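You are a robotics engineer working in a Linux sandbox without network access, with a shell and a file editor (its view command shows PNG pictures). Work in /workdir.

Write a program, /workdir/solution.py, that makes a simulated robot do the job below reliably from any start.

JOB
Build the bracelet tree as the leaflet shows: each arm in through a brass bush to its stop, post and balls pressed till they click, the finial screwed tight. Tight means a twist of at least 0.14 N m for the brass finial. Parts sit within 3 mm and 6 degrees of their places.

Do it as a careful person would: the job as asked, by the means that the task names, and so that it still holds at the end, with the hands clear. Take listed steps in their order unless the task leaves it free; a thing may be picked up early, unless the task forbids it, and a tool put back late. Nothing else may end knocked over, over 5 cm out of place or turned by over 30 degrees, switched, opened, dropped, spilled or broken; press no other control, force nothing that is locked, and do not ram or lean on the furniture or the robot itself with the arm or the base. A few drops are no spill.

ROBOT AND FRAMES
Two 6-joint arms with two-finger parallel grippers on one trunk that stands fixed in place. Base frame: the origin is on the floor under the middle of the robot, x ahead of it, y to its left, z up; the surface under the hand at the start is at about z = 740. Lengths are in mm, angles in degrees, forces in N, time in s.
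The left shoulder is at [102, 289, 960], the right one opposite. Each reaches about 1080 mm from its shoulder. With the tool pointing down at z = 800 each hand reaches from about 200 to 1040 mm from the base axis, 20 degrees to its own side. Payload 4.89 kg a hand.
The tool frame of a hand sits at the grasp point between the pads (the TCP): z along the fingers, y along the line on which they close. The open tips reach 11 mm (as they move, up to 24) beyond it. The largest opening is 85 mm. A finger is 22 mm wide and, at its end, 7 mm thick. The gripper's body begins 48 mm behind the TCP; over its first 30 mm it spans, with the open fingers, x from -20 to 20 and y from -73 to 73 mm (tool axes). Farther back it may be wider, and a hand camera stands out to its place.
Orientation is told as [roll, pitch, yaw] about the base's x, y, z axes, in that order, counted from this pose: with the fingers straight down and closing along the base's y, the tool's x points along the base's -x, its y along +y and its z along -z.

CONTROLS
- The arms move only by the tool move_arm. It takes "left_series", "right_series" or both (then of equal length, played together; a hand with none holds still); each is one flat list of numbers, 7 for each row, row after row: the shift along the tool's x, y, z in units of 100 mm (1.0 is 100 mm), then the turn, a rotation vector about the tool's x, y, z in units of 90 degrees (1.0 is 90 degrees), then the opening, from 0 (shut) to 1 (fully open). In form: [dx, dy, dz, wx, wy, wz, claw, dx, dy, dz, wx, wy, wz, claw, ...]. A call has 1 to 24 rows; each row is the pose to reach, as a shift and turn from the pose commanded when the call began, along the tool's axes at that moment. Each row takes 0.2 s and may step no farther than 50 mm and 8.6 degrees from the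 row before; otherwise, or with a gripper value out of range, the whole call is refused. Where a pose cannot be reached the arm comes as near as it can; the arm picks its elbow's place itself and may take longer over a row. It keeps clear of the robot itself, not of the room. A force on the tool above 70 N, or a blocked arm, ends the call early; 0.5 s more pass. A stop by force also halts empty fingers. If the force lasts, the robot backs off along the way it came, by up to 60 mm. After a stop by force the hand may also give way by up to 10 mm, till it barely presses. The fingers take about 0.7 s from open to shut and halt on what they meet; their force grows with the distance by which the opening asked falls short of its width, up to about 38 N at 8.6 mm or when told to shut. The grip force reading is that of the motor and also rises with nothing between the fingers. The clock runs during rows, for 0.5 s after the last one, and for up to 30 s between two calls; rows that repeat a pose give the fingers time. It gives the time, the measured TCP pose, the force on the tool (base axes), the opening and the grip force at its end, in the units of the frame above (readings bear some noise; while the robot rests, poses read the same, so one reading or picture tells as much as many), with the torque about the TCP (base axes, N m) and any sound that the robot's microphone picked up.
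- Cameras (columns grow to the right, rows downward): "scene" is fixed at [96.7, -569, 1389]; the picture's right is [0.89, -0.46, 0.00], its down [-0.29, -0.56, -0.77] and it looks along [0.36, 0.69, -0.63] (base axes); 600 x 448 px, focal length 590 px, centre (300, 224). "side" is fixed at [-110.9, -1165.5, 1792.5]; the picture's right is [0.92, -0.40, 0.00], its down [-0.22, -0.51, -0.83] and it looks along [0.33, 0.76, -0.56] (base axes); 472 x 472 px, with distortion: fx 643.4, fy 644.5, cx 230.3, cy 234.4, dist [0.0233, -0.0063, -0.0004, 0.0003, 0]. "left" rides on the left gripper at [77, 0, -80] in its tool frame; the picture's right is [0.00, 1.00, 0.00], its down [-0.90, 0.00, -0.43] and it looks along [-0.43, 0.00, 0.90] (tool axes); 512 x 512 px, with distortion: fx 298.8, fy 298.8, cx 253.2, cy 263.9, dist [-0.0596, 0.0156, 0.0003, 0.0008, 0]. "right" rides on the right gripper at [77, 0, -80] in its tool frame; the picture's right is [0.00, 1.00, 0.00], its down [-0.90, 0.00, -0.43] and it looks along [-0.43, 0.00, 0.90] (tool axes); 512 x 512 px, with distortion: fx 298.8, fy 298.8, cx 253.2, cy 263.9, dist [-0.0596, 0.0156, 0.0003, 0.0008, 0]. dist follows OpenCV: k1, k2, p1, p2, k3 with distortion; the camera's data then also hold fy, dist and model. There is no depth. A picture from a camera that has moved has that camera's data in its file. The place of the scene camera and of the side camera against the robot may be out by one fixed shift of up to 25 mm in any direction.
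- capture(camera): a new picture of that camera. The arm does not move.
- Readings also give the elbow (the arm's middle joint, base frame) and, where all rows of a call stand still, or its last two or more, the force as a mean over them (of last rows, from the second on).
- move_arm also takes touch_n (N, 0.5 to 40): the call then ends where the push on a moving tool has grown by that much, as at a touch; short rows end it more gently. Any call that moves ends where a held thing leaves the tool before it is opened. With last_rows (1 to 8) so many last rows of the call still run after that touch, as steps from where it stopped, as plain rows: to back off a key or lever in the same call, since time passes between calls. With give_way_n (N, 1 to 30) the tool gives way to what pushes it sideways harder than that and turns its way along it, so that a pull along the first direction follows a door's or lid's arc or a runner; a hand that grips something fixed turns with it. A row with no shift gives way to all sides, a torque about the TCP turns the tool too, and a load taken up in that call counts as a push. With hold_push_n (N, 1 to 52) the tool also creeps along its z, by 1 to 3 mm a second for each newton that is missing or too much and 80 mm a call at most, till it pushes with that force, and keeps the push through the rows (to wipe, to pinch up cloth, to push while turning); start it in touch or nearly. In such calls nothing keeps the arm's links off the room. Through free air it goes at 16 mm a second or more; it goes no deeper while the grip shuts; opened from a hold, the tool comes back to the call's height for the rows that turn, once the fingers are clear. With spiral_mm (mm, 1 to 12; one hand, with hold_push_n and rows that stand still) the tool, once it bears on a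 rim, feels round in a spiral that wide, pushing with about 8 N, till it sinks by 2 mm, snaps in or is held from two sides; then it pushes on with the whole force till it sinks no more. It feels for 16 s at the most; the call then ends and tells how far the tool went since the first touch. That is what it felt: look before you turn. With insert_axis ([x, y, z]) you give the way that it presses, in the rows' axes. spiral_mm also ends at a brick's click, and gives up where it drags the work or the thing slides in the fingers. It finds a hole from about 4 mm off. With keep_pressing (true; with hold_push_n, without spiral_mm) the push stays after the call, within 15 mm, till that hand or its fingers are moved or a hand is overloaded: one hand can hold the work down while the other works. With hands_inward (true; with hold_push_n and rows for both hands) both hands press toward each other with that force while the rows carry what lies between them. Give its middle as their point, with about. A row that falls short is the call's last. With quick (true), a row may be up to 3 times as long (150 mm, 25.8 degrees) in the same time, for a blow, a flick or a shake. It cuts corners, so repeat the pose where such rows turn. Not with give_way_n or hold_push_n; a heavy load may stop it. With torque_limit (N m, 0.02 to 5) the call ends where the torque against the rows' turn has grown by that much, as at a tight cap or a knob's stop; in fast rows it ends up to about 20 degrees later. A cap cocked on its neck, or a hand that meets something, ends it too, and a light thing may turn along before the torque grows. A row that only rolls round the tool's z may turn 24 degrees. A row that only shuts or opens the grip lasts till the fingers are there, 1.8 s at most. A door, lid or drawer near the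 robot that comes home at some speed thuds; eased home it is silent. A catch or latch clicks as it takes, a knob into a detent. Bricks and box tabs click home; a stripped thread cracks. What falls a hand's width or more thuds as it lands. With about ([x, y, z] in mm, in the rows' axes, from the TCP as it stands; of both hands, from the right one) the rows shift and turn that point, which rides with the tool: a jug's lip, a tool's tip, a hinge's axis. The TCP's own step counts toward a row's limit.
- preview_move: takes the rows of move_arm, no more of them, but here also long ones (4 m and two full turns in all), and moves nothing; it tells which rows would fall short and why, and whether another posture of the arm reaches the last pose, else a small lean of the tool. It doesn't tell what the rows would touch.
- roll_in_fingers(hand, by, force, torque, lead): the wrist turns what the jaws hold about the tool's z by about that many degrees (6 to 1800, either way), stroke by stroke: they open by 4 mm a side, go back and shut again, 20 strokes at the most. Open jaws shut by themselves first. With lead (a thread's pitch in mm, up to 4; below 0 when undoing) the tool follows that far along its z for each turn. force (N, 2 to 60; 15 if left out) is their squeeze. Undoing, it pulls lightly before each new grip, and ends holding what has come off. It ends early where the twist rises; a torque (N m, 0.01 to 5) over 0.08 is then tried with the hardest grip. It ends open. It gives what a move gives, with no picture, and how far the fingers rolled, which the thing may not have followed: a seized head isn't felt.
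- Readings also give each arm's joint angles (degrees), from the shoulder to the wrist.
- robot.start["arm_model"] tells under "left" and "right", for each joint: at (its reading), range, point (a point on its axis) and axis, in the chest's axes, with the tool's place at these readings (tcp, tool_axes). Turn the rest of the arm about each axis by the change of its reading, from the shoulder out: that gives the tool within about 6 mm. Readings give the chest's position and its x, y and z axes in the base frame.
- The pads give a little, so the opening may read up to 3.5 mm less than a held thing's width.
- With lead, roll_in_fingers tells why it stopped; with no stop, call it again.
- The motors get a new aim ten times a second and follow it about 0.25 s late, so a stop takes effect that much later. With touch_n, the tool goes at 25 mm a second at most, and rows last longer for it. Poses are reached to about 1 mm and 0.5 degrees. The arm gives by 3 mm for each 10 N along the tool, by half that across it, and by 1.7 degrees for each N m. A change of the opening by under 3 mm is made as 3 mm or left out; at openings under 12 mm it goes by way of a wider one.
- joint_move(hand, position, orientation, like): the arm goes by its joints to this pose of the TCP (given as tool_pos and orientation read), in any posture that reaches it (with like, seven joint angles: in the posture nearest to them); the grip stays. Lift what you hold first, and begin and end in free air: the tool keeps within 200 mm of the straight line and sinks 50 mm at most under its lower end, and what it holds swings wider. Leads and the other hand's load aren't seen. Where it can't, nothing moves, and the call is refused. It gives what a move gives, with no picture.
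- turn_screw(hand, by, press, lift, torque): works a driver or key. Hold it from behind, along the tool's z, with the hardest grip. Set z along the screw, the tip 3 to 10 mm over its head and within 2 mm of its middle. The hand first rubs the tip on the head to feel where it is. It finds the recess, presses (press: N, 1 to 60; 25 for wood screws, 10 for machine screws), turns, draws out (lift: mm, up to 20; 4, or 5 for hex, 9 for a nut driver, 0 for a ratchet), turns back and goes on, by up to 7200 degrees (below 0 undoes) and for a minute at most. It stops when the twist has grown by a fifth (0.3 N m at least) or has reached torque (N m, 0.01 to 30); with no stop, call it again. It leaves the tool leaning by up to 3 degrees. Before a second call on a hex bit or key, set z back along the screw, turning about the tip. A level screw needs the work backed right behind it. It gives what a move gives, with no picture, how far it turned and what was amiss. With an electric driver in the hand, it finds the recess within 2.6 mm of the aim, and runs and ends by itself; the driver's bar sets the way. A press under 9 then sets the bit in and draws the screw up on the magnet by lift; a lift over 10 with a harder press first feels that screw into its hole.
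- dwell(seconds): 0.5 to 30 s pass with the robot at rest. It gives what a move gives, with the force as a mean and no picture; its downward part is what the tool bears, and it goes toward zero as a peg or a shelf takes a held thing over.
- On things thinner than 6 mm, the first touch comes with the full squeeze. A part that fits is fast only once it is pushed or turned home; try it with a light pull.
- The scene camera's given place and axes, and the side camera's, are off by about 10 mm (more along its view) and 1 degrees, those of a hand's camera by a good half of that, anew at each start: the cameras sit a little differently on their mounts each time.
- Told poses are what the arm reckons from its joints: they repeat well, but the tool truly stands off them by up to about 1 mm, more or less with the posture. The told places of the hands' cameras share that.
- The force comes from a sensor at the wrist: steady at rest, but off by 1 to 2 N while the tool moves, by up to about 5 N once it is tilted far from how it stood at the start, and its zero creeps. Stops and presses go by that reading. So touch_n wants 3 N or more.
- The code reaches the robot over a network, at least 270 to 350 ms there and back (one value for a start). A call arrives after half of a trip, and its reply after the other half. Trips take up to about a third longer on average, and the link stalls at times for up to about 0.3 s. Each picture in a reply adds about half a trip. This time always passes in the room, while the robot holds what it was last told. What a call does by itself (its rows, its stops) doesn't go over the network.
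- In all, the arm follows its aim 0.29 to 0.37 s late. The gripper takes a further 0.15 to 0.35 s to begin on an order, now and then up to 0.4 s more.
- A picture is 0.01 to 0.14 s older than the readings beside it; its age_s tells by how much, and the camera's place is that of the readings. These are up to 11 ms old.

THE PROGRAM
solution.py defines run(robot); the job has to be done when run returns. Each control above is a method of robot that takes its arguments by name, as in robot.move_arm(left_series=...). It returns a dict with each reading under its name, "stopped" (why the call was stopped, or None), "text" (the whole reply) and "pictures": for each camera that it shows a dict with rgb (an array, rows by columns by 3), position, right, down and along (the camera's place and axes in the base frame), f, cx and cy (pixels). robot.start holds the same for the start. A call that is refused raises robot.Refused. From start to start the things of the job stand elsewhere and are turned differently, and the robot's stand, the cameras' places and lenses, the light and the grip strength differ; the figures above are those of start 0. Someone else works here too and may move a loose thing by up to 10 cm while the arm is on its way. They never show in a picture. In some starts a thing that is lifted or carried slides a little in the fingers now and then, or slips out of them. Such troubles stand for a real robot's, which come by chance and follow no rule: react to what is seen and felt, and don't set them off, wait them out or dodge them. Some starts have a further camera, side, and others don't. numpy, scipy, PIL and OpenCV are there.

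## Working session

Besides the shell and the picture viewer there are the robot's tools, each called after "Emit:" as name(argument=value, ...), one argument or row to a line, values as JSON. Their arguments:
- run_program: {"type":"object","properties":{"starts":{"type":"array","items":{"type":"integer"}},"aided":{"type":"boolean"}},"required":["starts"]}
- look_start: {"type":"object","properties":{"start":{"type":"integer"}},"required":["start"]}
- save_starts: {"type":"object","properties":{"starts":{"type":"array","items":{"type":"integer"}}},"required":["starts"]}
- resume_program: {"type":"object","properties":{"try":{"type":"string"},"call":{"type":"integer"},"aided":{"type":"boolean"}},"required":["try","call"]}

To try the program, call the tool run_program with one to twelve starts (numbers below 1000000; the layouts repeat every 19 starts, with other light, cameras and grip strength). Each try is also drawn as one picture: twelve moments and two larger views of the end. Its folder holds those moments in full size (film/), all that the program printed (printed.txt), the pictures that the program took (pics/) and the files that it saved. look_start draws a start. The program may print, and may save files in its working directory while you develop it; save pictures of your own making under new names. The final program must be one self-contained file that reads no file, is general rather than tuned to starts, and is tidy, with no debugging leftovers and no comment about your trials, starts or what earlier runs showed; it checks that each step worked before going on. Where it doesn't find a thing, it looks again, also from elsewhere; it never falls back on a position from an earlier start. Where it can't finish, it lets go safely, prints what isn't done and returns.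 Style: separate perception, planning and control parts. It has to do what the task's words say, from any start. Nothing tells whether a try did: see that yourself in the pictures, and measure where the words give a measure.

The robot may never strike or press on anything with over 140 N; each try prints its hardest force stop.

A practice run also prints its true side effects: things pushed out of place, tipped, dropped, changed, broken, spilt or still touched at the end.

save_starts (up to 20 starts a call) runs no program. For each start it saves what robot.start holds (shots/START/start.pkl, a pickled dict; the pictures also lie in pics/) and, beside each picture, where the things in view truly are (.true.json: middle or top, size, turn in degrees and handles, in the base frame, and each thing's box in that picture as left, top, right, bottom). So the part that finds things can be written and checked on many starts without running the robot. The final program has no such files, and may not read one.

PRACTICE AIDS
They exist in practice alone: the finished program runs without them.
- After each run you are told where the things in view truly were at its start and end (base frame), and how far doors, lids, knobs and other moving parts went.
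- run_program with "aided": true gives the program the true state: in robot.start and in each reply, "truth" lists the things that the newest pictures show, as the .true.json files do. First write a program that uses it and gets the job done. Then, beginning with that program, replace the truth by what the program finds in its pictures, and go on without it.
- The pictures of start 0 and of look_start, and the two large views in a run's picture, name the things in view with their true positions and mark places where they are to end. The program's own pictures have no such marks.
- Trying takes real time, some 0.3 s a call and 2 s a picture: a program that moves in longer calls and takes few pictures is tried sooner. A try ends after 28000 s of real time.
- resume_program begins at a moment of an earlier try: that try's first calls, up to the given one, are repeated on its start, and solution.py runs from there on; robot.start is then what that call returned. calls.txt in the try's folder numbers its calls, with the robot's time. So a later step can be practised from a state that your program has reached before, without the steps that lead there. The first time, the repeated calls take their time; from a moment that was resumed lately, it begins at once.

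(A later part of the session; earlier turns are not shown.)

```bash
cd /workdir; tail -n +301 src/70_job.py; head -40 /tmp/m1.txt
```

```text
        collar.pose = seat
        hand.let_go(collar, post)
        hand.withdraw()

    def face(self, index, hand, task):
        """Turns the tree on the table, where that is needed, for a task at an arm's face. Returns
        the hand that is to work on the knob's side: the given one if it can."""
        holes = [hole for hole in HOLES if hole[0] is HOLES[index][0]]
        for knob_hand, wanted in itertools.product((hand, self.world.other(hand)),
                                                   (holes, [HOLES[index]])):
            turn = choose_bearing(self.world, self.tree, wanted, knob_hand, task)
            if turn is not None:
                parts = math.ceil(abs(turn) / 130) if abs(turn) > 4 else 0
                for _ in range(parts):
                    self.turn_tree(turn / parts)
                return knob_hand
        raise Setback("the hands can't reach the tree from any side")

    def turn_tree(self, turn):
        post = self.post
        hand, side, lean = choose_top_grasp(self.world, self.tree, turn)
        grasp = self.reach_top(hand, side, lean, 52)
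        if not hand.glide(grasp, 5, touch_n=6):
            raise Setback("the fingers met something at the top of the post")
        hand.settle(grasp)
        hand.clamp(POST_SIDE)
        start, hold = post.pose, inverse(hand.pose) @ post.pose
        held = inverse(start) @ hand.aim
        angles = np.linspace(0, turn, 2 + int(abs(turn) / 2.5))
        try:
            hand.follow([start @ upright(ORIGIN, angle) @ held for angle in [*angles, turn]])
        finally:
            post.pose = stood_up(hand.pose @ hold, Z * POST_HEIGHT)
            hand.way_out = [shifted(hand.pose, Z * HOVER)]
        hand.ease_off()
        hand.set_opening(52)
        hand.withdraw()

    def fit_arm(self, index):
        if index not in self.arms:
            self.insert_arm(index)
        self.push_home(index)

    def insert_arm(self, index):
        post, (normal, height), hand = self.post, HOLES[index], self.taker(ARM)
        if not hand.load:
            hand = self.face(index, hand, INSERTING)
        arm, way = self.take(ARM, [hand]).load, self.seat(index)[:3, 2]
        roll = leaning(azimuth_of(way), 0) @ arm.offset[:3, 0]
        seat = inverse(post.pose) @ pose(place(post.pose, Z * height), axes(way, roll))
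        outside = PIN_TIP + POST_SIDE / 2
        home = self.line_up(hand, post, seat, -way * (outside + 18),
                            Z * height + normal * POST_SIDE / 2, Z * SHOULDER)
        way = self.seat(index)[:3, 2]
        hand.way_out = [shifted(home, -way * (outside + 25))]
        hand.settle(shifted(home, -way * (outside + 3)))
        with self.at_seat(hand):
            if hand.feed(way, 20, 2.5, 3) > 3:
                raise Setback("the arm met the rim of its bush")
            if not hand.slide(shifted(home, -way * (outside - ARM_DEPTH)), 3):
                raise Setback("the arm sticks in its bush")
            hand.way_out = [shifted(hand.aim, up * Z - back * way) for up, back in ((38, 8), (45, 50))]
        self.arms[index] = arm
        hand.let_go(arm, post)

    def push_home(self, index):
        """Pushes an arm by its knob till its ring meets the bush."""
        hand, arm, seat = self.knob_hand(index), self.arms[index], self.seat(index)
        way = seat[:3, 2]
        out = max((seat[:3, 3] - arm.position) @ way, 0)
        home = pushing(place(seat, KNOB * Z) - 3 * Z, way)
        self.motion.approach(hand, shifted(home, -way * (out + 22)), 0)
        hand.way_out = [shifted(home, -way * 35)]
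        if hand.glide(shifted(home, -way * 4), 3, touch_n=4):
            hand.feed(way, 9, 1.1, 1.8)
        short = (home[:3, 3] - hand.position) @ way
        if short > 4:
            arm.pose = shifted(seat, -way * short)
            raise Setback("an arm doesn't go to its stop")
        arm.pose = seat
        hand.withdraw()

    def fit_ball(self, index):
        if index not in self.balls:
            self.set_ball(index)
        if self.balls[index] not in self.fastened:
            self.squeeze_ball(index)

    def set_ball(self, index):
        """One hand holds the arm by its knob, and the other presses a ball on its pin. The ball is
        fetched last, if the holding arm leaves room for that."""
        arm, presser = self.arms[index], self.taker(BALL)
        holder, ball, grasp = self.world.other(presser), presser.load, None
        if not ball:
            holder = self.face(index, holder, PRESSING)
            presser = self.world.other(holder)
            ball, _, grasp = self.choose(Errand(self.world, BALL, [presser]))
            if not self.world.apart(presser, [grasp, shifted(grasp, Z * HOVER)],
                                    clamping(self.seat(index))):
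                ball = self.take(BALL, [presser]).load
        if separation(arm.pose, self.seat(index))[0] > 3:
            self.push_home(index)
        self.hold_knob(holder, index)
        self.sight.find_pin(presser, arm)
        if not presser.load and not self.pick(presser, ball, grasp):
            raise Setback("the ball isn't where it is looked for")
        self.bring_ball(presser, arm)
        self.press_ball(holder, presser, arm)
        self.balls[index], ball.pose = ball, ball_seat(arm.pose)
        presser.let_go(ball, arm)
        presser.withdraw()
        holder.feed(arm.pose[:3, 2], 12, 1, 2.5)
        holder.ease_off()
        arm.pose = self.seat(index)
        holder.set_opening(44)
        holder.withdraw()

    def bring_ball(self, hand, arm):
        """Takes the held ball low over the table, up before an arm's pin, and measures it there."""
        before = pressing(arm.pose, 60)
        for drop in np.arange(before[2, 3] - hand.position[2], 20, -25):
            if self.world.low_way(hand, shifted(before, -Z * drop)):
                with contextlib.suppress(Blocked):
                    self.motion.travel(hand, shifted(before, -Z * drop))
                break
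        self.motion.travel(hand, pressing(arm.pose, 32))
        if not self.sight.sees(hand, hand.load, [3, 3, 3, 0, 0, 0]):
            raise Setback("the ball isn't seen in the hand")

    def press_ball(self, holder, presser, arm):
        ball, seat, way = presser.load, ball_seat(arm.pose), -arm.pose[:3, 2]
        home, held_at = seating(ball, seat), holder.position

        def gap():
            return (home[:3, 3] - presser.position + holder.position - held_at) @ way

        presser.way_out = [shifted(home, -way * 45)]
        presser.settle(shifted(home, -way * 13))
        with self.at_seat(presser, shifted(seat, -way * 3)):
            presser.feed(way, 9, 1.5, 2.5)
            if gap() > 6:
                presser.feed(way, 6, 1.2, 3.5)
            if gap() > 6:
                raise Setback("the ball met the pin off its hole")
            if press_together(holder, presser, way, 30):
                self.fastened.add(ball)
            elif gap() > 4:
                raise Setback("the ball sticks on the pin")

    def hold_knob(self, hand, index):
        """Grips an arm by its drooping knob and holds it level, just short of its stop."""
        self.motion.approach(hand, backed(clamping(drooping(self.seat(index))), 60), 44)
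        self.sight.locate(self.post, Z * HOLES[index][1], [hand.look()])
        seat = self.seat(index)
        grasp, level = clamping(drooping(seat)), seat @ pose(-Z)
        hand.way_out = [backed(grasp, 60)]
        if not hand.glide(grasp, 5, touch_n=6):
            raise Setback("the fingers met something at the knob")
        unloaded = hand.rest()
        hand.clamp(2 * KNOB_RADIUS)
        hand.settle(clamping(level))
        hand.give_way(unloaded)
        self.arms[index].pose = level

    def squeeze_ball(self, index):
        """Presses a ball that sits on its pin home with the tips of the shut fingers, which can
        push harder than a grip holds."""
        ball, holder = self.balls[index], self.knob_hand(index)
        presser, way = self.world.other(holder), self.seat(index)[:3, 2]
        self.motion.approach(presser, pressing(self.seat(index), 50), 44)
        if not self.sight.sees(presser, ball, [3, 3, 6, 0, 0, 0]):
            del self.balls[index]
            ball.fall()
            raise Setback("the ball fell off its pin")
        seat = self.seat(index) @ pose(-2 * Z)
        knob_end = poking(place(seat, (KNOB - KNOB_RADIUS) * Z), way)
        ball_end = poking(place(seat, (PIN_TIP + BALL_RADIUS) * Z), -way)
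        for hand, end, out in ((holder, knob_end, -way), (presser, ball_end, way)):
            self.motion.approach(hand, shifted(end, out * 30), 0)
            hand.way_out = [shifted(end, out * 40)]
            hand.settle(shifted(end, out * 12))
        holder.feed(way, 12, 2, 3)
        presser.feed(-way, 16, 1.5, 2.5)
        if not press_together(holder, presser, -way, 55):
            raise Setback("the ball didn't click")
        self.fastened.add(ball)
        presser.withdraw()
        holder.feed(way, 8, 1, 2.5)
        holder.withdraw()

    def check_arms(self):
        """Measures the arms against the post, and pushes home those that are short of their stop."""
        for indices in ((0, 1, 2), (3, 4)):
            gaps = self.sight.arm_gaps(self.knob_hand(indices[0]), self.post,
                                       [self.arms[index] for index in indices],
                                       [self.balls[index] for index in indices])
            short = {index: gap for index, gap in zip(indices, gaps) if gap > 1.6}
            for index, gap in short.items():
                self.arms[index].pose = self.seat(index) @ pose(-Z * gap)
            for index in short:
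                self.face(index, self.knob_hand(index), PUSHING)
                self.push_home(index)
            if short:
                raise Setback("arms had slid back from their stops")

    def fit_finial(self):
        post, finial = self.post, self.finial
        if finial not in self.fastened:
            self.screw_finial(self.loosen_finial() if finial.carrier is post else self.set_finial())
        gap = self.sight.finial_gap(post, finial)
        if gap is None or gap > 3:
            self.fastened.discard(finial)
        if gap is None:
            finial.fall()
            raise Setback("the finial fell off the stud")
        if finial not in self.fastened:
            raise Setback("the finial isn't screwed down")

    def screw_finial(self, hand):
        """The last twist may turn the tree on the table, so it is then found anew."""
        self.post.astray = True
        if hand.screw(TIGHT, THREAD_LEAD):
            self.fastened.add(self.finial)
        self.finial.pose = self.post.pose @ pose(Z * POST_HEIGHT)
        hand.way_out = [shifted(hand.pose, Z * 90)]
        self.sight.find_tree(self.tree)

    def set_finial(self):
        """Sets the finial on the stud. Returns the hand that grips it."""
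        post, finial, top, rise = self.post, self.finial, Z * POST_HEIGHT, STUD_LENGTH + 16
        seats = [upright(top, angle) for angle in range(0, 360, 20)]
        hand = self.take(FINIAL, self.hands, [post.pose @ seat for seat in seats], rise, post)

        def roll(seat):
            joints = hand.kinematics.inverse(post.pose @ seat @ inverse(finial.offset))
            return 180 if joints is None else abs(joints[5])

        seat = self.best_seat(hand, post, seats, rise, lambda seat: -roll(seat) / 10)
        home = self.line_up(hand, post, seat, Z * rise, top, ORIGIN)
        with self.at_seat(hand, post.pose @ pose(top + Z * (STUD_LENGTH - 2))):
            hand.settle(shifted(home, Z * (STUD_LENGTH + 2)))
            if hand.feed(-Z, 8, 1, 3) < 3:
                raise Setback("the finial didn't meet the stud")
        gripped, hand.load = hand.load, None
        finial.attach(post)
        return hand if gripped else self.loosen_finial()

    def loosen_finial(self):
        """Undoes a finial that isn't down by a turn. Returns the hand that grips it."""
        hand, side, lean = choose_top_grasp(self.world, self.tree, 0, leans=(0,))
        grasp = self.reach_top(hand, side, lean, OPENING[FINIAL])
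        grasp[2, 3] = self.finial.position[2] + FINIAL_GRIP
        hand.settle(grasp)
        hand.roll(by=-360, lead=-THREAD_LEAD)
        hand.clamp(FINIAL.width)
        hand.feed(-Z, 6, 1, 3)
        return hand

    def finish(self):
        self.check_arms()
        for hand in self.hands:
            self.motion.park(hand)


def run(robot):
    assembly = Assembly(robot)
    steps = assembly.steps()
    try:
        while steps:
            assembly.attempt(steps[0][1])
            steps.pop(0)
    except Setback:
        assembly.give_up()
        print("not done:", "; ".join(name for name, _ in steps))
    else:
        print("the bracelet tree is built")
2/5 OK t2153 pics116 cpu117 turns[-126, -90, 90] carry[142  11   9   6   6] takers ['l', 'r'] {}
   [2] DROP post [279.7 -41.6 755. ] tilt 0
   [2] setback: the post slipped out of the right hand set_post/line_up
   [2] laid post by right [ 602.8 -152.8  755. ] tilt 0
   [3] DROP collar [357.4  71.3 762.8] tilt 90
   [3] setback: the collar slipped out of the right hand fit_collar/line_up
   [3] laid collar by right [ 331.9 -373.1  747.8] tilt 20
   [3] laid collar by right [ 330.  -375.   745.6] tilt 0
   [4] DROP arm [464.7 176.7 751.5] tilt 0
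   [4] setback: the arm slipped out of the left hand insert_arm/line_up
   [8] laid arm by left [555.  236.7 751.1] tilt 0
   [12] DROP ball [ 399.5 -357.2  752. ] tilt 0
   [12] setback: the ball slipped out of the right hand set_ball/bring_ball
   [12] examine: views 6 facing -0.62 hole [ 0.  0. -1.]
   [15] DROP finial [ 515.5 -392.5  754.2] tilt 90
   [15] setback: the finial slipped out of the right hand set_finial/line_up
   [15] laid finial by right [ 602.1 -195.   748.7] tilt 10
6/5 FAIL@15 t1651 pics89 cpu64 turns[-70, -90, 90] carry[115  11   9   6   6] takers ['l', 'r'] {}
   [8] DROP arm [453.4 511.4 751.5] tilt 0
   [8] setback: the arm slipped out of the left hand insert_arm/line_up
   [15] DROP finial [ 545.  -364.1  758.3] tilt 120
   [15] setback: the finial slipped out of the right hand set_finial/line_up
   [15] setback: the finial can't be grasped where it lies take/choose
17/5 OK t1996 pics107 cpu105 turns[-66, -90, 96] carry[149  14  14  10  11] takers ['l', 'r'] {}
   [6] laid arm by left [581.7 255.  751.5] tilt 0
   [7] laid arm by left [581.7 255.  751.5] tilt 0
   [8] laid arm by left [581.7 255.  751.3] tilt 0
   [13] DROP ball [ 420.4 -399.8  752. ] tilt 90
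   [13] setback: the ball slipped out of the right hand set_ball/bring_ball
   [13] examine: views 6 facing 0.79 hole [ 1.  -0.2 -0. ]
   [13] laid ball by right [ 510.  -105.   754.7] tilt 10
   [13] examine: views 6 facing -0.62 hole [ 0.  0. -1.]
   [15] DROP finial [ 488.1 -420.3  754.2] tilt 90
   [15] setback: the finial slipped out of the right hand set_finial/line_up
   [15] laid finial by right [ 510.  -107.1  748.7] tilt 10
```

View /workdir/v/a.png

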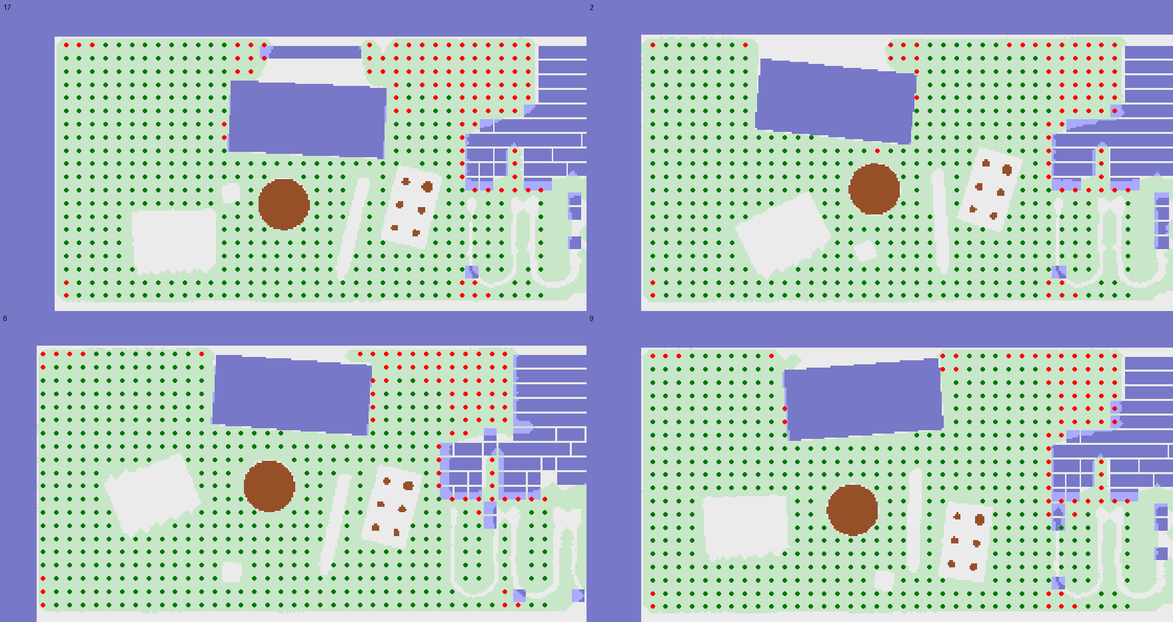

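```bash
cd /workdir; cat dev/faults_extra.py; cat build.sh; cat dev/sh.sh; cat dev/hooks.py
```

```text
# ---- fault injection (dev only)
import re as _re
SETS={55:'E',59:'E',44:'E',66:'E'}
_m=_re.search(r'start(\d+)',os.getcwd()); FS=SETS.get(int(_m[1]) if _m else -1,'')
DONE=set()
def once(k):
    if k in DONE or os.path.exists(f'/workdir/nofault_{FS}_{k}'): return False
    DONE.add(k); log('FAULT',k); return True
def lose(hand):
    part=hand.load; hand.load=None; hand.set_opening(part.shape.width+14); hand.link.call('dwell',seconds=1.0); part.fall(); raise Slip(f'the {part.shape.name} slipped (injected)')
if FS=='A':
    _pick_=Handling.pick
    def pick(self,hand,part,planned,in_passing=False):
        ok=_pick_(self,hand,part,planned,in_passing)
        if ok and once(part.shape.name):
            hand.shift(unit((self.sight.centre-hand.position)*(1,1,0))*{'post':10,'collar':20}.get(part.shape.name,55)+Z*{'post':0}.get(part.shape.name,40)); lose(hand)
        return ok
    Handling.pick=pick
if FS in 'BC' and FS:
    _feed=Hand.feed; _slide=Hand.slide; _pt=press_together; _screw=Hand.screw
    def feed(self,way,*k):
        if FS=='C' and k==(26,2,45) and once('noclick'): return 0
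        r=_feed(self,way,*k)
        if FS=='B' and self.load:
            n=self.load.shape.name
            if k==(12,2,5) and once('post'): lose(self)
            if k==(9,1.5,2.5) and once('ball'): lose(self)
            if k==(8,1,3) and once('finial'): lose(self)
            if k==(20,2.5,3) and 'arm40' in DONE and once('arm17'): lose(self)
        return r
    def slide(self,goal,step):
        if FS=='B' and self.load and self.load.shape is COLLAR and once('collar'):
            _slide(self,blend(self.aim,goal,0.5),step); lose(self)
        if FS=='B' and self.load and self.load.shape is ARM and once('arm40'):
            _slide(self,blend(self.aim,goal,0.6),step); lose(self)
        return _slide(self,goal,step)
    def press_together(holder,presser,way,limit):
        return _pt(holder,presser,way,5 if FS=='C' and once('weak') else limit)
    def screw(self,torque,lead):
        if FS=='C' and once('screw'): self.roll(by=540,torque=torque,lead=lead); return False
        return _screw(self,torque,lead)
    Hand.feed,Hand.slide,Hand.screw=feed,slide,screw
if FS=='C':
    _fa=Assembly.fit_arm
    def fit_arm(self,index):
        if index==2 and once('tree'): self.post.pose=shifted(self.post.pose,np.array([30,-35,0.]))@upright(ORIGIN,12)
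        _fa(self,index)
    Assembly.fit_arm=fit_arm
if FS=='D':
    _take=Handling.take
    def take(self,shape,*a,**k):
        if shape is POST and once('foot'):
            f=self.world.loose(FOOT)[0]; f.pose=shifted(f.pose,np.array([-20,55,0.]))
        if once(shape.name):
            p=self.sight.loose(shape)[0]; p.pose=shifted(p.pose,70*unit((self.sight.centre-p.position)*(1,1,0))@rotation(Z*70))
        return _take(self,shape,*a,**k)
    Handling.take=take
if FS=='E':
    TRIES=30; _bb=Assembly.bring_ball; RNG=np.random.default_rng(int(_m[1])); NDROP=[0]
    def awkward(A,k):
        L=A.sight.leaflet; along=L[:3,0]; out=unit(L[:3,2]*(1,1,0)); base=place(L,(0,(TABLE-L[2,3])/L[2,1],0)); u=RNG.uniform
        kind=['end','front','foot','cord','end','edge','high','front','tray'][k%9]
        if kind=='end': return kind,base+along*RNG.choice([1,1,-1])*u(228,250)-out*u(10,150),24
        if kind=='front': return kind,base+along*u(-200,200)+out*u(14,30),26
        if kind=='foot': return kind,A.post.position+u(84,100)*heading(u(0,360)),24
        if kind=='cord': return kind,np.array([u(300,480),u(-520,-430),0]),30
        if kind=='edge': return kind,np.array([A.world.room.low[0]+u(45,70),u(-250,250),0]),18
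        if kind=='tray': return kind,A.finial.position+u(35,60)*heading(u(0,360)),45
        return kind,A.post.position+u(130,150)*heading(u(-120,-60)),170
    def bring_ball(self,hand,arm):
        if NDROP[0]>=9: return _bb(self,hand,arm)
        k=NDROP[0]; NDROP[0]+=1
        for t in range(40):
            kind,p,h=awkward(self,k); p=np.array([p[0],p[1],TABLE+h+t//2]); pl=self.world.planner(hand,True)
            T=[pose(p,leaning(a,l))@pose(-hand.load.offset[:3,3]) for a in range(0,360,20) for l in (-45,-25,0,25,45)]
            T=[x for x in T if pl.ease([x,shifted(x,60*Z)])>3 and pl.ease([shifted(x,60*Z)])>12]
            if not T: continue
            x=min(T,key=lambda x:Planner.length(hand.joints,hand.kinematics.inverse(x)))
            try: self.motion.travel(hand,shifted(x,60*Z))
            except Blocked: continue
            hand.way_out=[shifted(x,60*Z)]; hand.glide(x,8,touch_n=5); print('FAULT drop',kind,p); lose(hand)
        return _bb(self,hand,arm)
    Assembly.bring_ball=bring_ball
#!/bin/bash
# ./build.sh        final file;   ./build.sh dev   with the dev hooks appended
cd /workdir; cat src/*.py > solution.py
if [ "$1" = dev ]; then printf '\n\n' >> solution.py; cat dev/${2:-hooks}.py >> solution.py; fi
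python3 -m py_compile solution.py && wc -l solution.py
show () 
{ 
    awk -F'[][ ]' -v a=$2 -v b=$3 '$2>=a && $2<=b' runs/$1/log.txt | sed "s/ q\[[^]]*\]//g; s/    mv {'\(.\)[a-z]*_series': /\1/; s/FIT [0-9_]*/FIT/" | cut -c1-${4:-150}
}
import pickle, time, sys, os, traceback
from PIL import Image, ImageDraw
np.set_printoptions(precision=2,suppress=True,linewidth=200)
G=globals(); ST=dict(n=0,t=0,truth=[],fit=0)
LOG=open('log.txt','w')
_p=print
def log(*a): _p(f"[{ST['n']} {ST['t']:.0f}s]",*a,file=LOG,flush=True)
class Pk(pickle.Pickler):
    def persistent_id(s,o):
        if isinstance(o,Shape): return ('g',o.name.upper())
        if isinstance(o,type) and G.get(o.__name__) is o and o.__module__==Solids.__module__: return ('g',o.__name__)
        if o is ST.get('robot'): return ('robot',)
class Upk(pickle.Unpickler):
    def persistent_load(s,p): return ST.get('robot') if p[0]=='robot' else G[p[1]]
def save(o,f):
    with open(f,'wb') as h: Pk(h).dump(o)
def restore(f): return Upk(open(f,'rb')).load()
_call=Link.call
def call(self,control,**a):
    r=_call(self,control,**a); ST['n']+=1; ST['t']=r.get('time',ST['t'])
    if control=='capture':
        T=r.get('truth') or []
        ST['truth']=T['things'] if isinstance(T,dict) else T
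    elif control=='preview_move':
        if 'short' in r['text']: log('PREVIEW',r['text'])
    else:
        who=[h for h in self.hands if h.name+'_series' in a or a.get('hand')==h.name]
        log('   ',control if control!='move_arm' else 'mv',{k:(len(v)//7 if 'series' in k else v) for k,v in a.items()},*[f"{h.position} F{h.force} o{h.opening:.1f} q{h.joints.round()}" for h in who],(r.get('stopped') or '').replace('; the commanded pose is now the measured one',''),r.get('heard') or '',r['text'][-300:] if control=='roll_in_fingers' and 0 else '')
    return r
Link.call=call
BBOX={'foot':(0,0,-15),'post':(0,0,123),'collar':(0,0,8),'arm':(0,0,-5.8),'ball':(0,0,-1),'finial':(0,0,17)}
def terr(shape,at):
    if shape.name not in BBOX: return ''
    c=place(at,BBOX[shape.name]); T=[t for t in ST['truth'] if t['name'].split()[-1]==shape.name or t['name'].split()[0]==shape.name]
    if not T: return ''
    t=min(T,key=lambda t:norm(c-t['centre'])); return f"err {c-t['centre']} yaw {t.get('yaw')} tilt {t.get('tilt')}"
def overlay(view,s,p,others,size=420):
    e=Edges(s,p,view,others); px=e.pixels
    lo,hi=(np.maximum(px.min(0)-25,0).astype(int),np.minimum(px.max(0)+25,view.camera.size).astype(int)) if len(px) else (np.array([0,0]),view.camera.size)
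    k=min(6,size/max(hi-lo))
    im=Image.fromarray(view.rgb[lo[1]:hi[1],lo[0]:hi[0]]).resize(tuple(((hi-lo)*k).astype(int)),Image.BICUBIC); d=ImageDraw.Draw(im)
    if len(px):
        o,w=_pick(*e.search(view,2),np.zeros(len(px)),1.2)
        for q,ww in zip((px+.5-lo)*k,w): d.ellipse([q[0]-1,q[1]-1,q[0]+1,q[1]+1],fill=(0,255,255) if ww>.3 else (255,0,255))
    return im.rotate(180)
_measure=measure
def measure(subjects,views,slack=0.01):
    F=_measure(subjects,views,slack); ST['fit']+=1
    name=f"fit_{ST['n']:04d}_{ST['fit']:03d}_{'_'.join(s.shape.name for s in subjects)}"
    for s,f in zip(subjects,F):
        d=inverse(s.pose@s.hinge)@f.pose@s.hinge
        log('FIT',name[4:12],s.shape.name,f"s{f.support:.2f} n{f.count} moved {(f.pose@s.hinge)[:3,3]-(s.pose@s.hinge)[:3,3]} turn {rotation_vector(d[:3,:3])}",terr(s.shape,f.pose))
    save((subjects,views,F,slack),name+'.pkl')
    return F
_attempt=Assembly.attempt
def run(robot):
    ST['robot']=robot; t0=time.time(); done=0
    if os.path.exists('/workdir/resume.txt'):
        assembly,done,n=restore(open('/workdir/resume.txt').read().strip()); ST['n']=n
        for h in assembly.hands: h.read(robot.start)
    else: assembly=Assembly(robot)
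    stop=int(open('/workdir/stop.txt').read()) if os.path.exists('/workdir/stop.txt') else 99
    def pr(*a): log(*a); _p(f"[{ST['n']}]",*a)
    G['print']=pr
    steps=assembly.steps()
    try:
        for k in range(done,min(len(steps),stop)):
            log('STEP',k,steps[k][0]); save((assembly,k,ST['n']),f"ck_{k:02d}_{ST['n']}.pkl")
            assembly.attempt(steps[k][1])
        save((assembly,k+1,ST['n']),f"ck_{k+1:02d}_{ST['n']}.pkl")
    except Setback as e:
        pr('FAILED at',k,steps[k][0]); save((assembly,k,ST['n']),f"fail_{k:02d}_{ST['n']}.pkl"); assembly.give_up()
    except Exception:
        pr(traceback.format_exc()); save((assembly,k,ST['n']),f"fail_{k:02d}_{ST['n']}.pkl")
    _p('calls',ST['n'],'sim',ST['t'],'real',round(time.time()-t0),'cpu',round(time.process_time()))
```

```bash
cd /workdir; cp -r src src_031; cat dev/hooks.py dev/faults_extra.py > dev/faults.py; ./build.sh dev faults; ls stop.txt resume.txt 2>&1; df -h /workdir | tail -1
```

```text
3071 solution.py
ls: cannot access 'stop.txt': No such file or directory
ls: cannot access 'resume.txt': No such file or directory
/dev/vda        252G   11G   71G  14% /
```

Emit:
run_program(
  starts=[55,59,44,66],
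  aided=true,
)

```text
start 55: the program ran to its end; ended at 10012 s after 5402 calls; force stops 0; side effects: none; picture: runs/031_start55/film.png
truly, at the start (base frame, mm): weighted tree foot middle [445.0, 28.0, 755.0], turned 152.0 degrees; square collar middle [474.0, 171.0, 748.0], turned 96.0 degrees; cross arm middle [347.0, 409.0, 765.0], turned -88.0 degrees; cross arm middle [348.0, 367.0, 765.0], turned -88.0 degrees; cross arm middle [350.0, 325.0, 765.0], turned -88.0 degrees; cross arm middle [351.0, 284.0, 765.0], turned -88.0 degrees; cross arm middle [352.0, 241.0, 765.0], turned -88.0 degrees; tree post middle [383.0, -159.0, 755.0], turned -104.0 degrees; end ball middle [381.0, -274.0, 758.0], turned -104.0 degrees; end ball middle [366.0, -332.0, 758.0], turned -104.0 degrees; end ball middle [444.0, -289.0, 758.0], turned -104.0 degrees; end ball middle [429.0, -348.0, 758.0], turned -104.0 degrees; end ball middle [507.0, -305.0, 758.0], turned -104.0 degrees; brass finial middle [492.0, -364.0, 765.0], turned -104.0 degrees; leaflet middle [674.0, -36.0, 873.0], turned -93.0 degrees; knob board middle [436.0, -319.0, 747.0], turned -104.0 degrees
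truly, at the end (base frame, mm): weighted tree foot middle [443.0, 30.0, 755.0], turned -4.0 degrees; square collar middle [443.0, 29.0, 778.0], turned -94.0 degrees; cross arm middle [449.0, 29.0, 1000.0], turned 87.0 degrees; cross arm middle [443.0, 37.0, 880.0], turned 179.0 degrees; cross arm middle [443.0, 36.0, 960.0], turned 179.0 degrees; cross arm middle [449.0, 29.0, 920.0], turned 85.0 degrees; cross arm middle [449.0, 29.0, 840.0], turned 85.0 degrees; tree post middle [443.0, 30.0, 893.0], turned 176.0 degrees; end ball middle [875.0, 659.0, 745.0], turned 2.0 degrees; end ball middle [553.0, -184.0, 750.0], turned 4.0 degrees; end ball middle [576.0, 127.0, 750.0], turned 74.0 degrees; end ball middle [641.0, -285.0, 750.0], turned 46.0 degrees; end ball middle [425.0, -62.0, 750.0], turned 171.0 degrees; brass finial middle [490.0, -363.0, 765.0], turned -105.0 degrees; blue lead middle [311.0, -540.0, 743.0]; blue plug middle [444.0, -598.0, 747.0], turned -90.0 degrees
[671] FAULT drop end [626.49 213.43 764.  ]
[673] setback: the ball slipped (injected)
[808] FAULT drop front [557.13  77.55 766.  ]
[810] setback: the ball slipped (injected)
[929] FAULT drop foot [415.28 -63.49 764.  ]
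[931] setback: the ball slipped (injected)
[1044] FAULT drop cord [ 388.4  -489.54  770.  ]
[1046] setback: the ball slipped (injected)
[1171] FAULT drop end [ 596.21 -273.63  767.  ]
[1173] setback: the ball slipped (injected)
[1467] setback: the ball slipped out of the right hand
[1796] FAULT drop edge [232.77 135.14 758.  ]
[1798] setback: the ball slipped (injected)
[1984] setback: 1 of the balls not found
[2154] setback: 1 of the balls not found
[2249] setback: the ball slipped out of the right hand
[2421] setback: 1 of the balls not found
[2586] setback: 1 of the balls not found
[2745] setback: 1 of the balls not found
[2914] setback: 1 of the balls not found
[3073] setback: 1 of the balls not found
[3236] setback: 1 of the balls not found
[3393] setback: 1 of the balls not found
[3558] setback: 1 of the balls not found
[3726] setback: 1 of the balls not found
[3887] setback: 1 of the balls not found
[4048] setback: 1 of the balls not found
[4192] setback: 1 of the balls not found
[4332] setback: 1 of the balls not found
[4499] setback: 2 of the balls not found
[4639] setback: 1 of the balls not found
[4790] setback: 1 of the balls not found
[4932] setback: 1 of the balls not found
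[5093] setback: 1 of the balls not found
[5237] setback: 1 of the balls not found
[5400] setback: 2 of the balls not found
[5400] FAILED at 9 ball on arm 4
calls 5402 sim 10012.2 real 8332 cpu 741

start 59: the program ran to its end; ended at 8408 s after 4376 calls; force stops 0; side effects: none; picture: runs/031_start59/film.png
truly, at the start (base frame, mm): weighted tree foot middle [486.0, 17.0, 755.0], turned 121.0 degrees; square collar middle [318.0, 41.0, 748.0], turned 22.0 degrees; cross arm middle [325.0, 337.0, 765.0], turned -64.0 degrees; cross arm middle [343.0, 299.0, 765.0], turned -64.0 degrees; cross arm middle [362.0, 262.0, 765.0], turned -64.0 degrees; cross arm middle [380.0, 225.0, 765.0], turned -64.0 degrees; cross arm middle [399.0, 186.0, 765.0], turned -64.0 degrees; tree post middle [403.0, -163.0, 755.0], turned -87.0 degrees; end ball middle [431.0, -250.0, 758.0], turned -107.0 degrees; end ball middle [414.0, -308.0, 758.0], turned -107.0 degrees; end ball middle [493.0, -269.0, 758.0], turned -107.0 degrees; end ball middle [476.0, -327.0, 758.0], turned -107.0 degrees; end ball middle [555.0, -288.0, 758.0], turned -107.0 degrees; brass finial middle [538.0, -345.0, 765.0], turned -107.0 degrees; leaflet middle [722.0, 121.0, 873.0], turned -96.0 degrees; salt lamp middle [574.0, -511.0, 835.0], turned -90.0 degrees
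truly, at the end (base frame, mm): weighted tree foot middle [483.0, 16.0, 755.0], turned -11.0 degrees; square collar middle [484.0, 15.0, 778.0], turned 168.0 degrees; cross arm middle [477.0, 17.0, 959.0], turned -102.0 degrees; cross arm middle [478.0, 17.0, 879.0], turned -102.0 degrees; cross arm middle [485.0, 22.0, 999.0], turned 168.0 degrees; cross arm middle [485.0, 22.0, 919.0], turned 168.0 degrees; cross arm middle [485.0, 22.0, 839.0], turned 168.0 degrees; tree post middle [483.0, 16.0, 893.0], turned -102.0 degrees; end ball middle [565.0, -1.0, 959.0], turned -102.0 degrees; end ball middle [467.0, -65.0, 999.0], turned 168.0 degrees; end ball middle [467.0, -66.0, 839.0], turned -12.0 degrees; end ball middle [565.0, -1.0, 879.0], turned -102.0 degrees; end ball middle [467.0, -65.0, 919.0], turned -12.0 degrees; brass finial middle [483.0, 16.0, 1042.0], turned -63.0 degrees; blue lead middle [307.0, -538.0, 743.0]; blue plug middle [444.0, -598.0, 747.0], turned -90.0 degrees
[396] setback: the arm met the rim of its bush
[653] FAULT drop end [ 635.61 -106.94  764.  ]
[655] setback: the ball slipped (injected)
[741] FAULT drop front [589.   -54.63 766.  ]
[743] setback: the ball slipped (injected)
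[839] FAULT drop foot [395.47  57.45 764.  ]
[841] setback: the ball slipped (injected)
[1010] FAULT drop cord [ 427.16 -510.15  770.  ]
[1012] setback: the ball slipped (injected)
[1201] setback: 1 of the balls not found
[1324] FAULT drop end [ 625.27 -102.9   764.  ]
[1326] setback: the ball slipped (injected)
[1512] FAULT drop edge [238.66 -74.64 758.  ]
[1514] setback: the ball slipped (injected)
[1651] FAULT drop high [ 432.44 -109.99  910.  ]
[1653] setback: the ball slipped (injected)
[1857] FAULT drop front [576.54 -42.6  767.  ]
[1859] setback: the ball slipped (injected)
[1979] FAULT drop tray [ 594.24 -350.3   785.  ]
[1981] setback: the ball slipped (injected)
[2209] setback: no free way for the right hand
[3266] setback: the fingers met something above the ball
[3308] setback: the fingers met something above the ball
[3356] setback: the fingers met something above the ball
[3402] setback: the fingers met something above the ball
[3448] setback: the fingers met something above the ball
[3492] setback: the fingers met something above the ball
[3540] setback: the fingers met something above the ball
[3588] setback: the fingers met something above the ball
[3636] setback: the fingers met something above the ball
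[3682] setback: the fingers met something above the ball
[3730] setback: the fingers met something above the ball
[3770] setback: the fingers met something above the ball
[3818] setback: the fingers met something above the ball
[3862] setback: the fingers met something above the ball
[3910] setback: the fingers met something above the ball
[4126] setback: the ball slipped out of the right hand
[4357] setback: arms had slid back from their stops
calls 4376 sim 8407.7 real 8081 cpu 652

start 44: the program ran to its end; ended at 11022 s after 6039 calls; force stops 0; side effects: none; picture: runs/031_start44/film.png
truly, at the start (base frame, mm): weighted tree foot middle [523.0, 68.0, 755.0], turned -115.0 degrees; square collar middle [291.0, 168.0, 748.0], turned 176.0 degrees; cross arm middle [465.0, 459.0, 765.0], turned -68.0 degrees; cross arm middle [481.0, 420.0, 765.0], turned -68.0 degrees; cross arm middle [496.0, 381.0, 765.0], turned -68.0 degrees; cross arm middle [511.0, 343.0, 765.0], turned -68.0 degrees; cross arm middle [527.0, 303.0, 765.0], turned -68.0 degrees; tree post middle [424.0, -111.0, 755.0], turned -102.0 degrees; end ball middle [410.0, -221.0, 758.0], turned -104.0 degrees; end ball middle [396.0, -279.0, 758.0], turned -104.0 degrees; end ball middle [474.0, -236.0, 758.0], turned -104.0 degrees; end ball middle [460.0, -295.0, 758.0], turned -104.0 degrees; end ball middle [537.0, -252.0, 758.0], turned -104.0 degrees; brass finial middle [523.0, -310.0, 765.0], turned -104.0 degrees; arm rest board middle [502.0, 384.0, 752.0], turned -68.0 degrees; leaflet middle [771.0, 7.0, 873.0], turned -94.0 degrees
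truly, at the end (base frame, mm): weighted tree foot middle [523.0, 69.0, 755.0], turned 87.0 degrees; square collar middle [522.0, 68.0, 778.0], turned 177.0 degrees; cross arm middle [523.0, 75.0, 960.0], turned 178.0 degrees; cross arm middle [523.0, 78.0, 880.0], turned 179.0 degrees; cross arm middle [530.0, 68.0, 1000.0], turned 87.0 degrees; cross arm middle [530.0, 69.0, 920.0], turned 88.0 degrees; cross arm middle [530.0, 68.0, 840.0], turned 87.0 degrees; tree post middle [523.0, 69.0, 893.0], turned 177.0 degrees; end ball middle [668.0, 46.0, 751.0], turned -67.0 degrees; end ball middle [684.0, -268.0, 750.0], turned -54.0 degrees; end ball middle [673.0, -225.0, 750.0], turned -80.0 degrees; end ball middle [420.0, -17.0, 750.0], turned -50.0 degrees; end ball middle [581.0, -363.0, 750.0], turned -35.0 degrees; brass finial middle [523.0, -310.0, 765.0], turned -104.0 degrees; blue lead middle [311.0, -492.0, 743.0]; blue plug middle [444.0, -548.0, 747.0], turned -90.0 degrees
[625] FAULT drop end [ 686.63 -232.67  764.  ]
[627] setback: the ball slipped (injected)
[713] FAULT drop front [ 644.99 -123.03  766.  ]
[715] setback: the ball slipped (injected)
[820] FAULT drop foot [484.7  -13.02 764.  ]
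[822] setback: the ball slipped (injected)
[971] FAULT drop cord [ 374.05 -435.43  770.  ]
[973] setback: the ball slipped (injected)
[1110] FAULT drop end [ 696.56 -233.96  774.  ]
[1112] setback: the ball slipped (injected)
[1295] FAULT drop edge [243.96 -11.61 758.  ]
[1297] setback: the ball slipped (injected)
[1590] FAULT drop high [538.99 -70.04 910.  ]
[1592] setback: the ball slipped (injected)
[1893] FAULT drop front [654.43 110.23 766.  ]
[1895] setback: the ball slipped (injected)
[2381] FAULT drop tray [ 562.88 -298.03  785.  ]
[2383] setback: the ball slipped (injected)
[2620] setback: the ball slipped out of the right hand
[2870] setback: 1 of the balls not found
[3031] setback: 1 of the balls not found
[3196] setback: 1 of the balls not found
[3357] setback: 1 of the balls not found
[3517] setback: 1 of the balls not found
[3678] setback: 1 of the balls not found
[3841] setback: 1 of the balls not found
[4025] setback: 1 of the balls not found
[4190] setback: 1 of the balls not found
[4355] setback: 1 of the balls not found
[4518] setback: 1 of the balls not found
[4685] setback: 1 of the balls not found
[4854] setback: 1 of the balls not found
[5019] setback: 1 of the balls not found
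[5184] setback: 1 of the balls not found
[5339] setback: 1 of the balls not found
[5521] setback: 1 of the balls not found
[5684] setback: 1 of the balls not found
[5880] setback: 1 of the balls not found
[6037] setback: 1 of the balls not found
[6037] FAILED at 9 ball on arm 4
calls 6039 sim 11021.6 real 9382 cpu 964

start 66: the program ran to its end; ended at 8157 s after 4632 calls; force stops 0; side effects: none; picture: runs/031_start66/film.png
truly, at the start (base frame, mm): weighted tree foot middle [459.0, 75.0, 755.0], turned 156.0 degrees; square collar middle [267.0, -11.0, 748.0], turned 79.0 degrees; cross arm middle [412.0, 449.0, 765.0], turned -87.0 degrees; cross arm middle [414.0, 407.0, 765.0], turned -87.0 degrees; cross arm middle [417.0, 365.0, 765.0], turned -87.0 degrees; cross arm middle [419.0, 324.0, 765.0], turned -87.0 degrees; cross arm middle [421.0, 281.0, 765.0], turned -87.0 degrees; tree post middle [434.0, -93.0, 755.0], turned -92.0 degrees; end ball middle [312.0, -195.0, 758.0], turned -97.0 degrees; end ball middle [304.0, -255.0, 758.0], turned -97.0 degrees; end ball middle [376.0, -203.0, 758.0], turned -97.0 degrees; end ball middle [369.0, -262.0, 758.0], turned -97.0 degrees; end ball middle [441.0, -211.0, 758.0], turned -97.0 degrees; brass finial middle [433.0, -270.0, 765.0], turned -97.0 degrees; arm rest board middle [423.0, 366.0, 752.0], turned -87.0 degrees; leaflet middle [758.0, 43.0, 873.0], turned -86.0 degrees
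truly, at the end (base frame, mm): weighted tree foot middle [459.0, 76.0, 755.0], turned -93.0 degrees; square collar middle [459.0, 76.0, 778.0], turned 176.0 degrees; cross arm middle [460.0, 82.0, 960.0], turned 177.0 degrees; cross arm middle [460.0, 83.0, 880.0], turned 177.0 degrees; cross arm middle [466.0, 75.0, 1000.0], turned 85.0 degrees; cross arm middle [466.0, 75.0, 920.0], turned 87.0 degrees; cross arm middle [466.0, 75.0, 840.0], turned 85.0 degrees; tree post middle [459.0, 76.0, 893.0], turned 176.0 degrees; end ball middle [312.0, -195.0, 758.0], turned -97.0 degrees; end ball middle [304.0, -255.0, 758.0], turned -97.0 degrees; end ball middle [376.0, -203.0, 758.0], turned -97.0 degrees; end ball middle [369.0, -262.0, 758.0], turned -97.0 degrees; end ball middle [740.0, -149.0, 753.0], turned -68.0 degrees; brass finial middle [433.0, -270.0, 765.0], turned -97.0 degrees; blue lead middle [311.0, -540.0, 743.0]; blue plug middle [444.0, -598.0, 747.0], turned -90.0 degrees
[608] FAULT drop end [ 723.25 -195.24  767.  ]
[610] setback: the ball slipped (injected)
[775] setback: 1 of the balls not found
[901] setback: 1 of the balls not found
[1029] setback: 1 of the balls not found
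[1157] setback: 1 of the balls not found
[1283] setback: 1 of the balls not found
[1430] setback: 1 of the balls not found
[1558] setback: 1 of the balls not found
[1694] setback: 1 of the balls not found
[1826] setback: 1 of the balls not found
[1956] setback: 1 of the balls not found
[2078] setback: 1 of the balls not found
[2206] setback: 1 of the balls not found
[2351] setback: 1 of the balls not found
[2485] setback: 1 of the balls not found
[2613] setback: 1 of the balls not found
[2764] setback: 1 of the balls not found
[2890] setback: 1 of the balls not found
[3035] setback: 1 of the balls not found
[3188] setback: 1 of the balls not found
[3314] setback: 1 of the balls not found
[3446] setback: 1 of the balls not found
[3601] setback: 1 of the balls not found
[3725] setback: 1 of the balls not found
[3882] setback: 1 of the balls not found
[4041] setback: 1 of the balls not found
[4194] setback: 1 of the balls not found
[4322] setback: 1 of the balls not found
[4477] setback: 1 of the balls not found
[4630] setback: 1 of the balls not found
[4630] FAILED at 9 ball on arm 4
calls 4632 sim 8156.6 real 6555 cpu 572
```

```bash
cd /workdir; ls runs | tail -5; ls runs/031_start66 | head -20; ls runs/031_start66/pics | wc -l; . dev/sh.sh; show 031_start66 600 780 140 | grep -v "^\[[0-9]* [0-9]*s\] *[lr][0-9]" | head -60; cat dev/lib.py | head -60
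```

```text
030_start47
031_start44
031_start55
031_start59
031_start66
calls.txt
ck_00_0.pkl
ck_01_50.pkl
ck_02_100.pkl
ck_03_149.pkl
ck_04_196.pkl
ck_05_297.pkl
ck_06_360.pkl
ck_07_423.pkl
ck_08_511.pkl
ck_09_569.pkl
fail_09_4630.pkl
film
film.png
fit_0104_001_post.pkl
fit_0125_002_foot_post.pkl
fit_0153_003_collar.pkl
fit_0174_004_post_collar.pkl
fit_0200_005_post.pkl
fit_0220_006_post.pkl
2338
[608 1238s] FAULT drop end [ 723.25 -195.24  767.  ]
[610 1242s]     dwell {'seconds': 1.0}   
[610 1242s] setback: the ball slipped (injected)
[682 1363s] FIT ball s1.00 n13 moved [13.11 -1.21 -5.55] turn [-0. -0. -0.] err [-48.39 -13.44   4.02] yaw -68.0 tilt 120
[775 1529s] setback: 1 of the balls not found
import glob,os,sys
os.chdir('/workdir/v')
for _f in sorted(glob.glob('/workdir/src/*.py'))+['/workdir/dev/hooks.py']: exec(compile(open(_f).read(),_f,'exec'))
os.chdir("/workdir"); measure=_measure
def sheet(ims,out='v/a.png',W=1500):
    x=y=h=0;P=[]
    for i in ims:
        if x+i.width>W: x=0;y+=h;h=0
        P.append((x,y));x+=i.width;h=max(h,i.height)
    S=Image.new('RGB',(W,y+h))
    for i,p in zip(ims,P): S.paste(i,p)
    S.save(out)
def bias(shape,at,views,others=Solids()):
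    B={}
    for v in views:
        e=Edges(shape,at,v,others)
        if not len(e.points): continue
        o,w=_pick(*e.search(v,4),np.zeros(len(e.points)),2.0)
        for i,oo,ww,g in zip(e.index,o,w,norm(e.gradient)):
            B.setdefault(int(i),[]).append(oo/g if ww>.3 else np.nan)
    return {i:(len(b),round(float(np.mean(np.isfinite(b))),2),round(float(np.nanmedian(b)),2),round(float(np.nanstd(b)),2)) for i,b in sorted(B.items()) if np.isfinite(b).any()}
import json
def pic_view(A,run,name):
    j=json.load(open(f'{run}/pics/{name}.json')); h=A.hands[HANDS.index(name.split('_')[1])]
    told=told_camera_pose(j); tool=told@inverse(CAMERA_MOUNT)
    robot=gripper_solids(85).at(tool)+h.kinematics.link_solids(h.kinematics.inverse(tool))
    return View(h.camera,told,robot,np.array(Image.open(f'{run}/pics/{name}.png').convert('RGB')))
```

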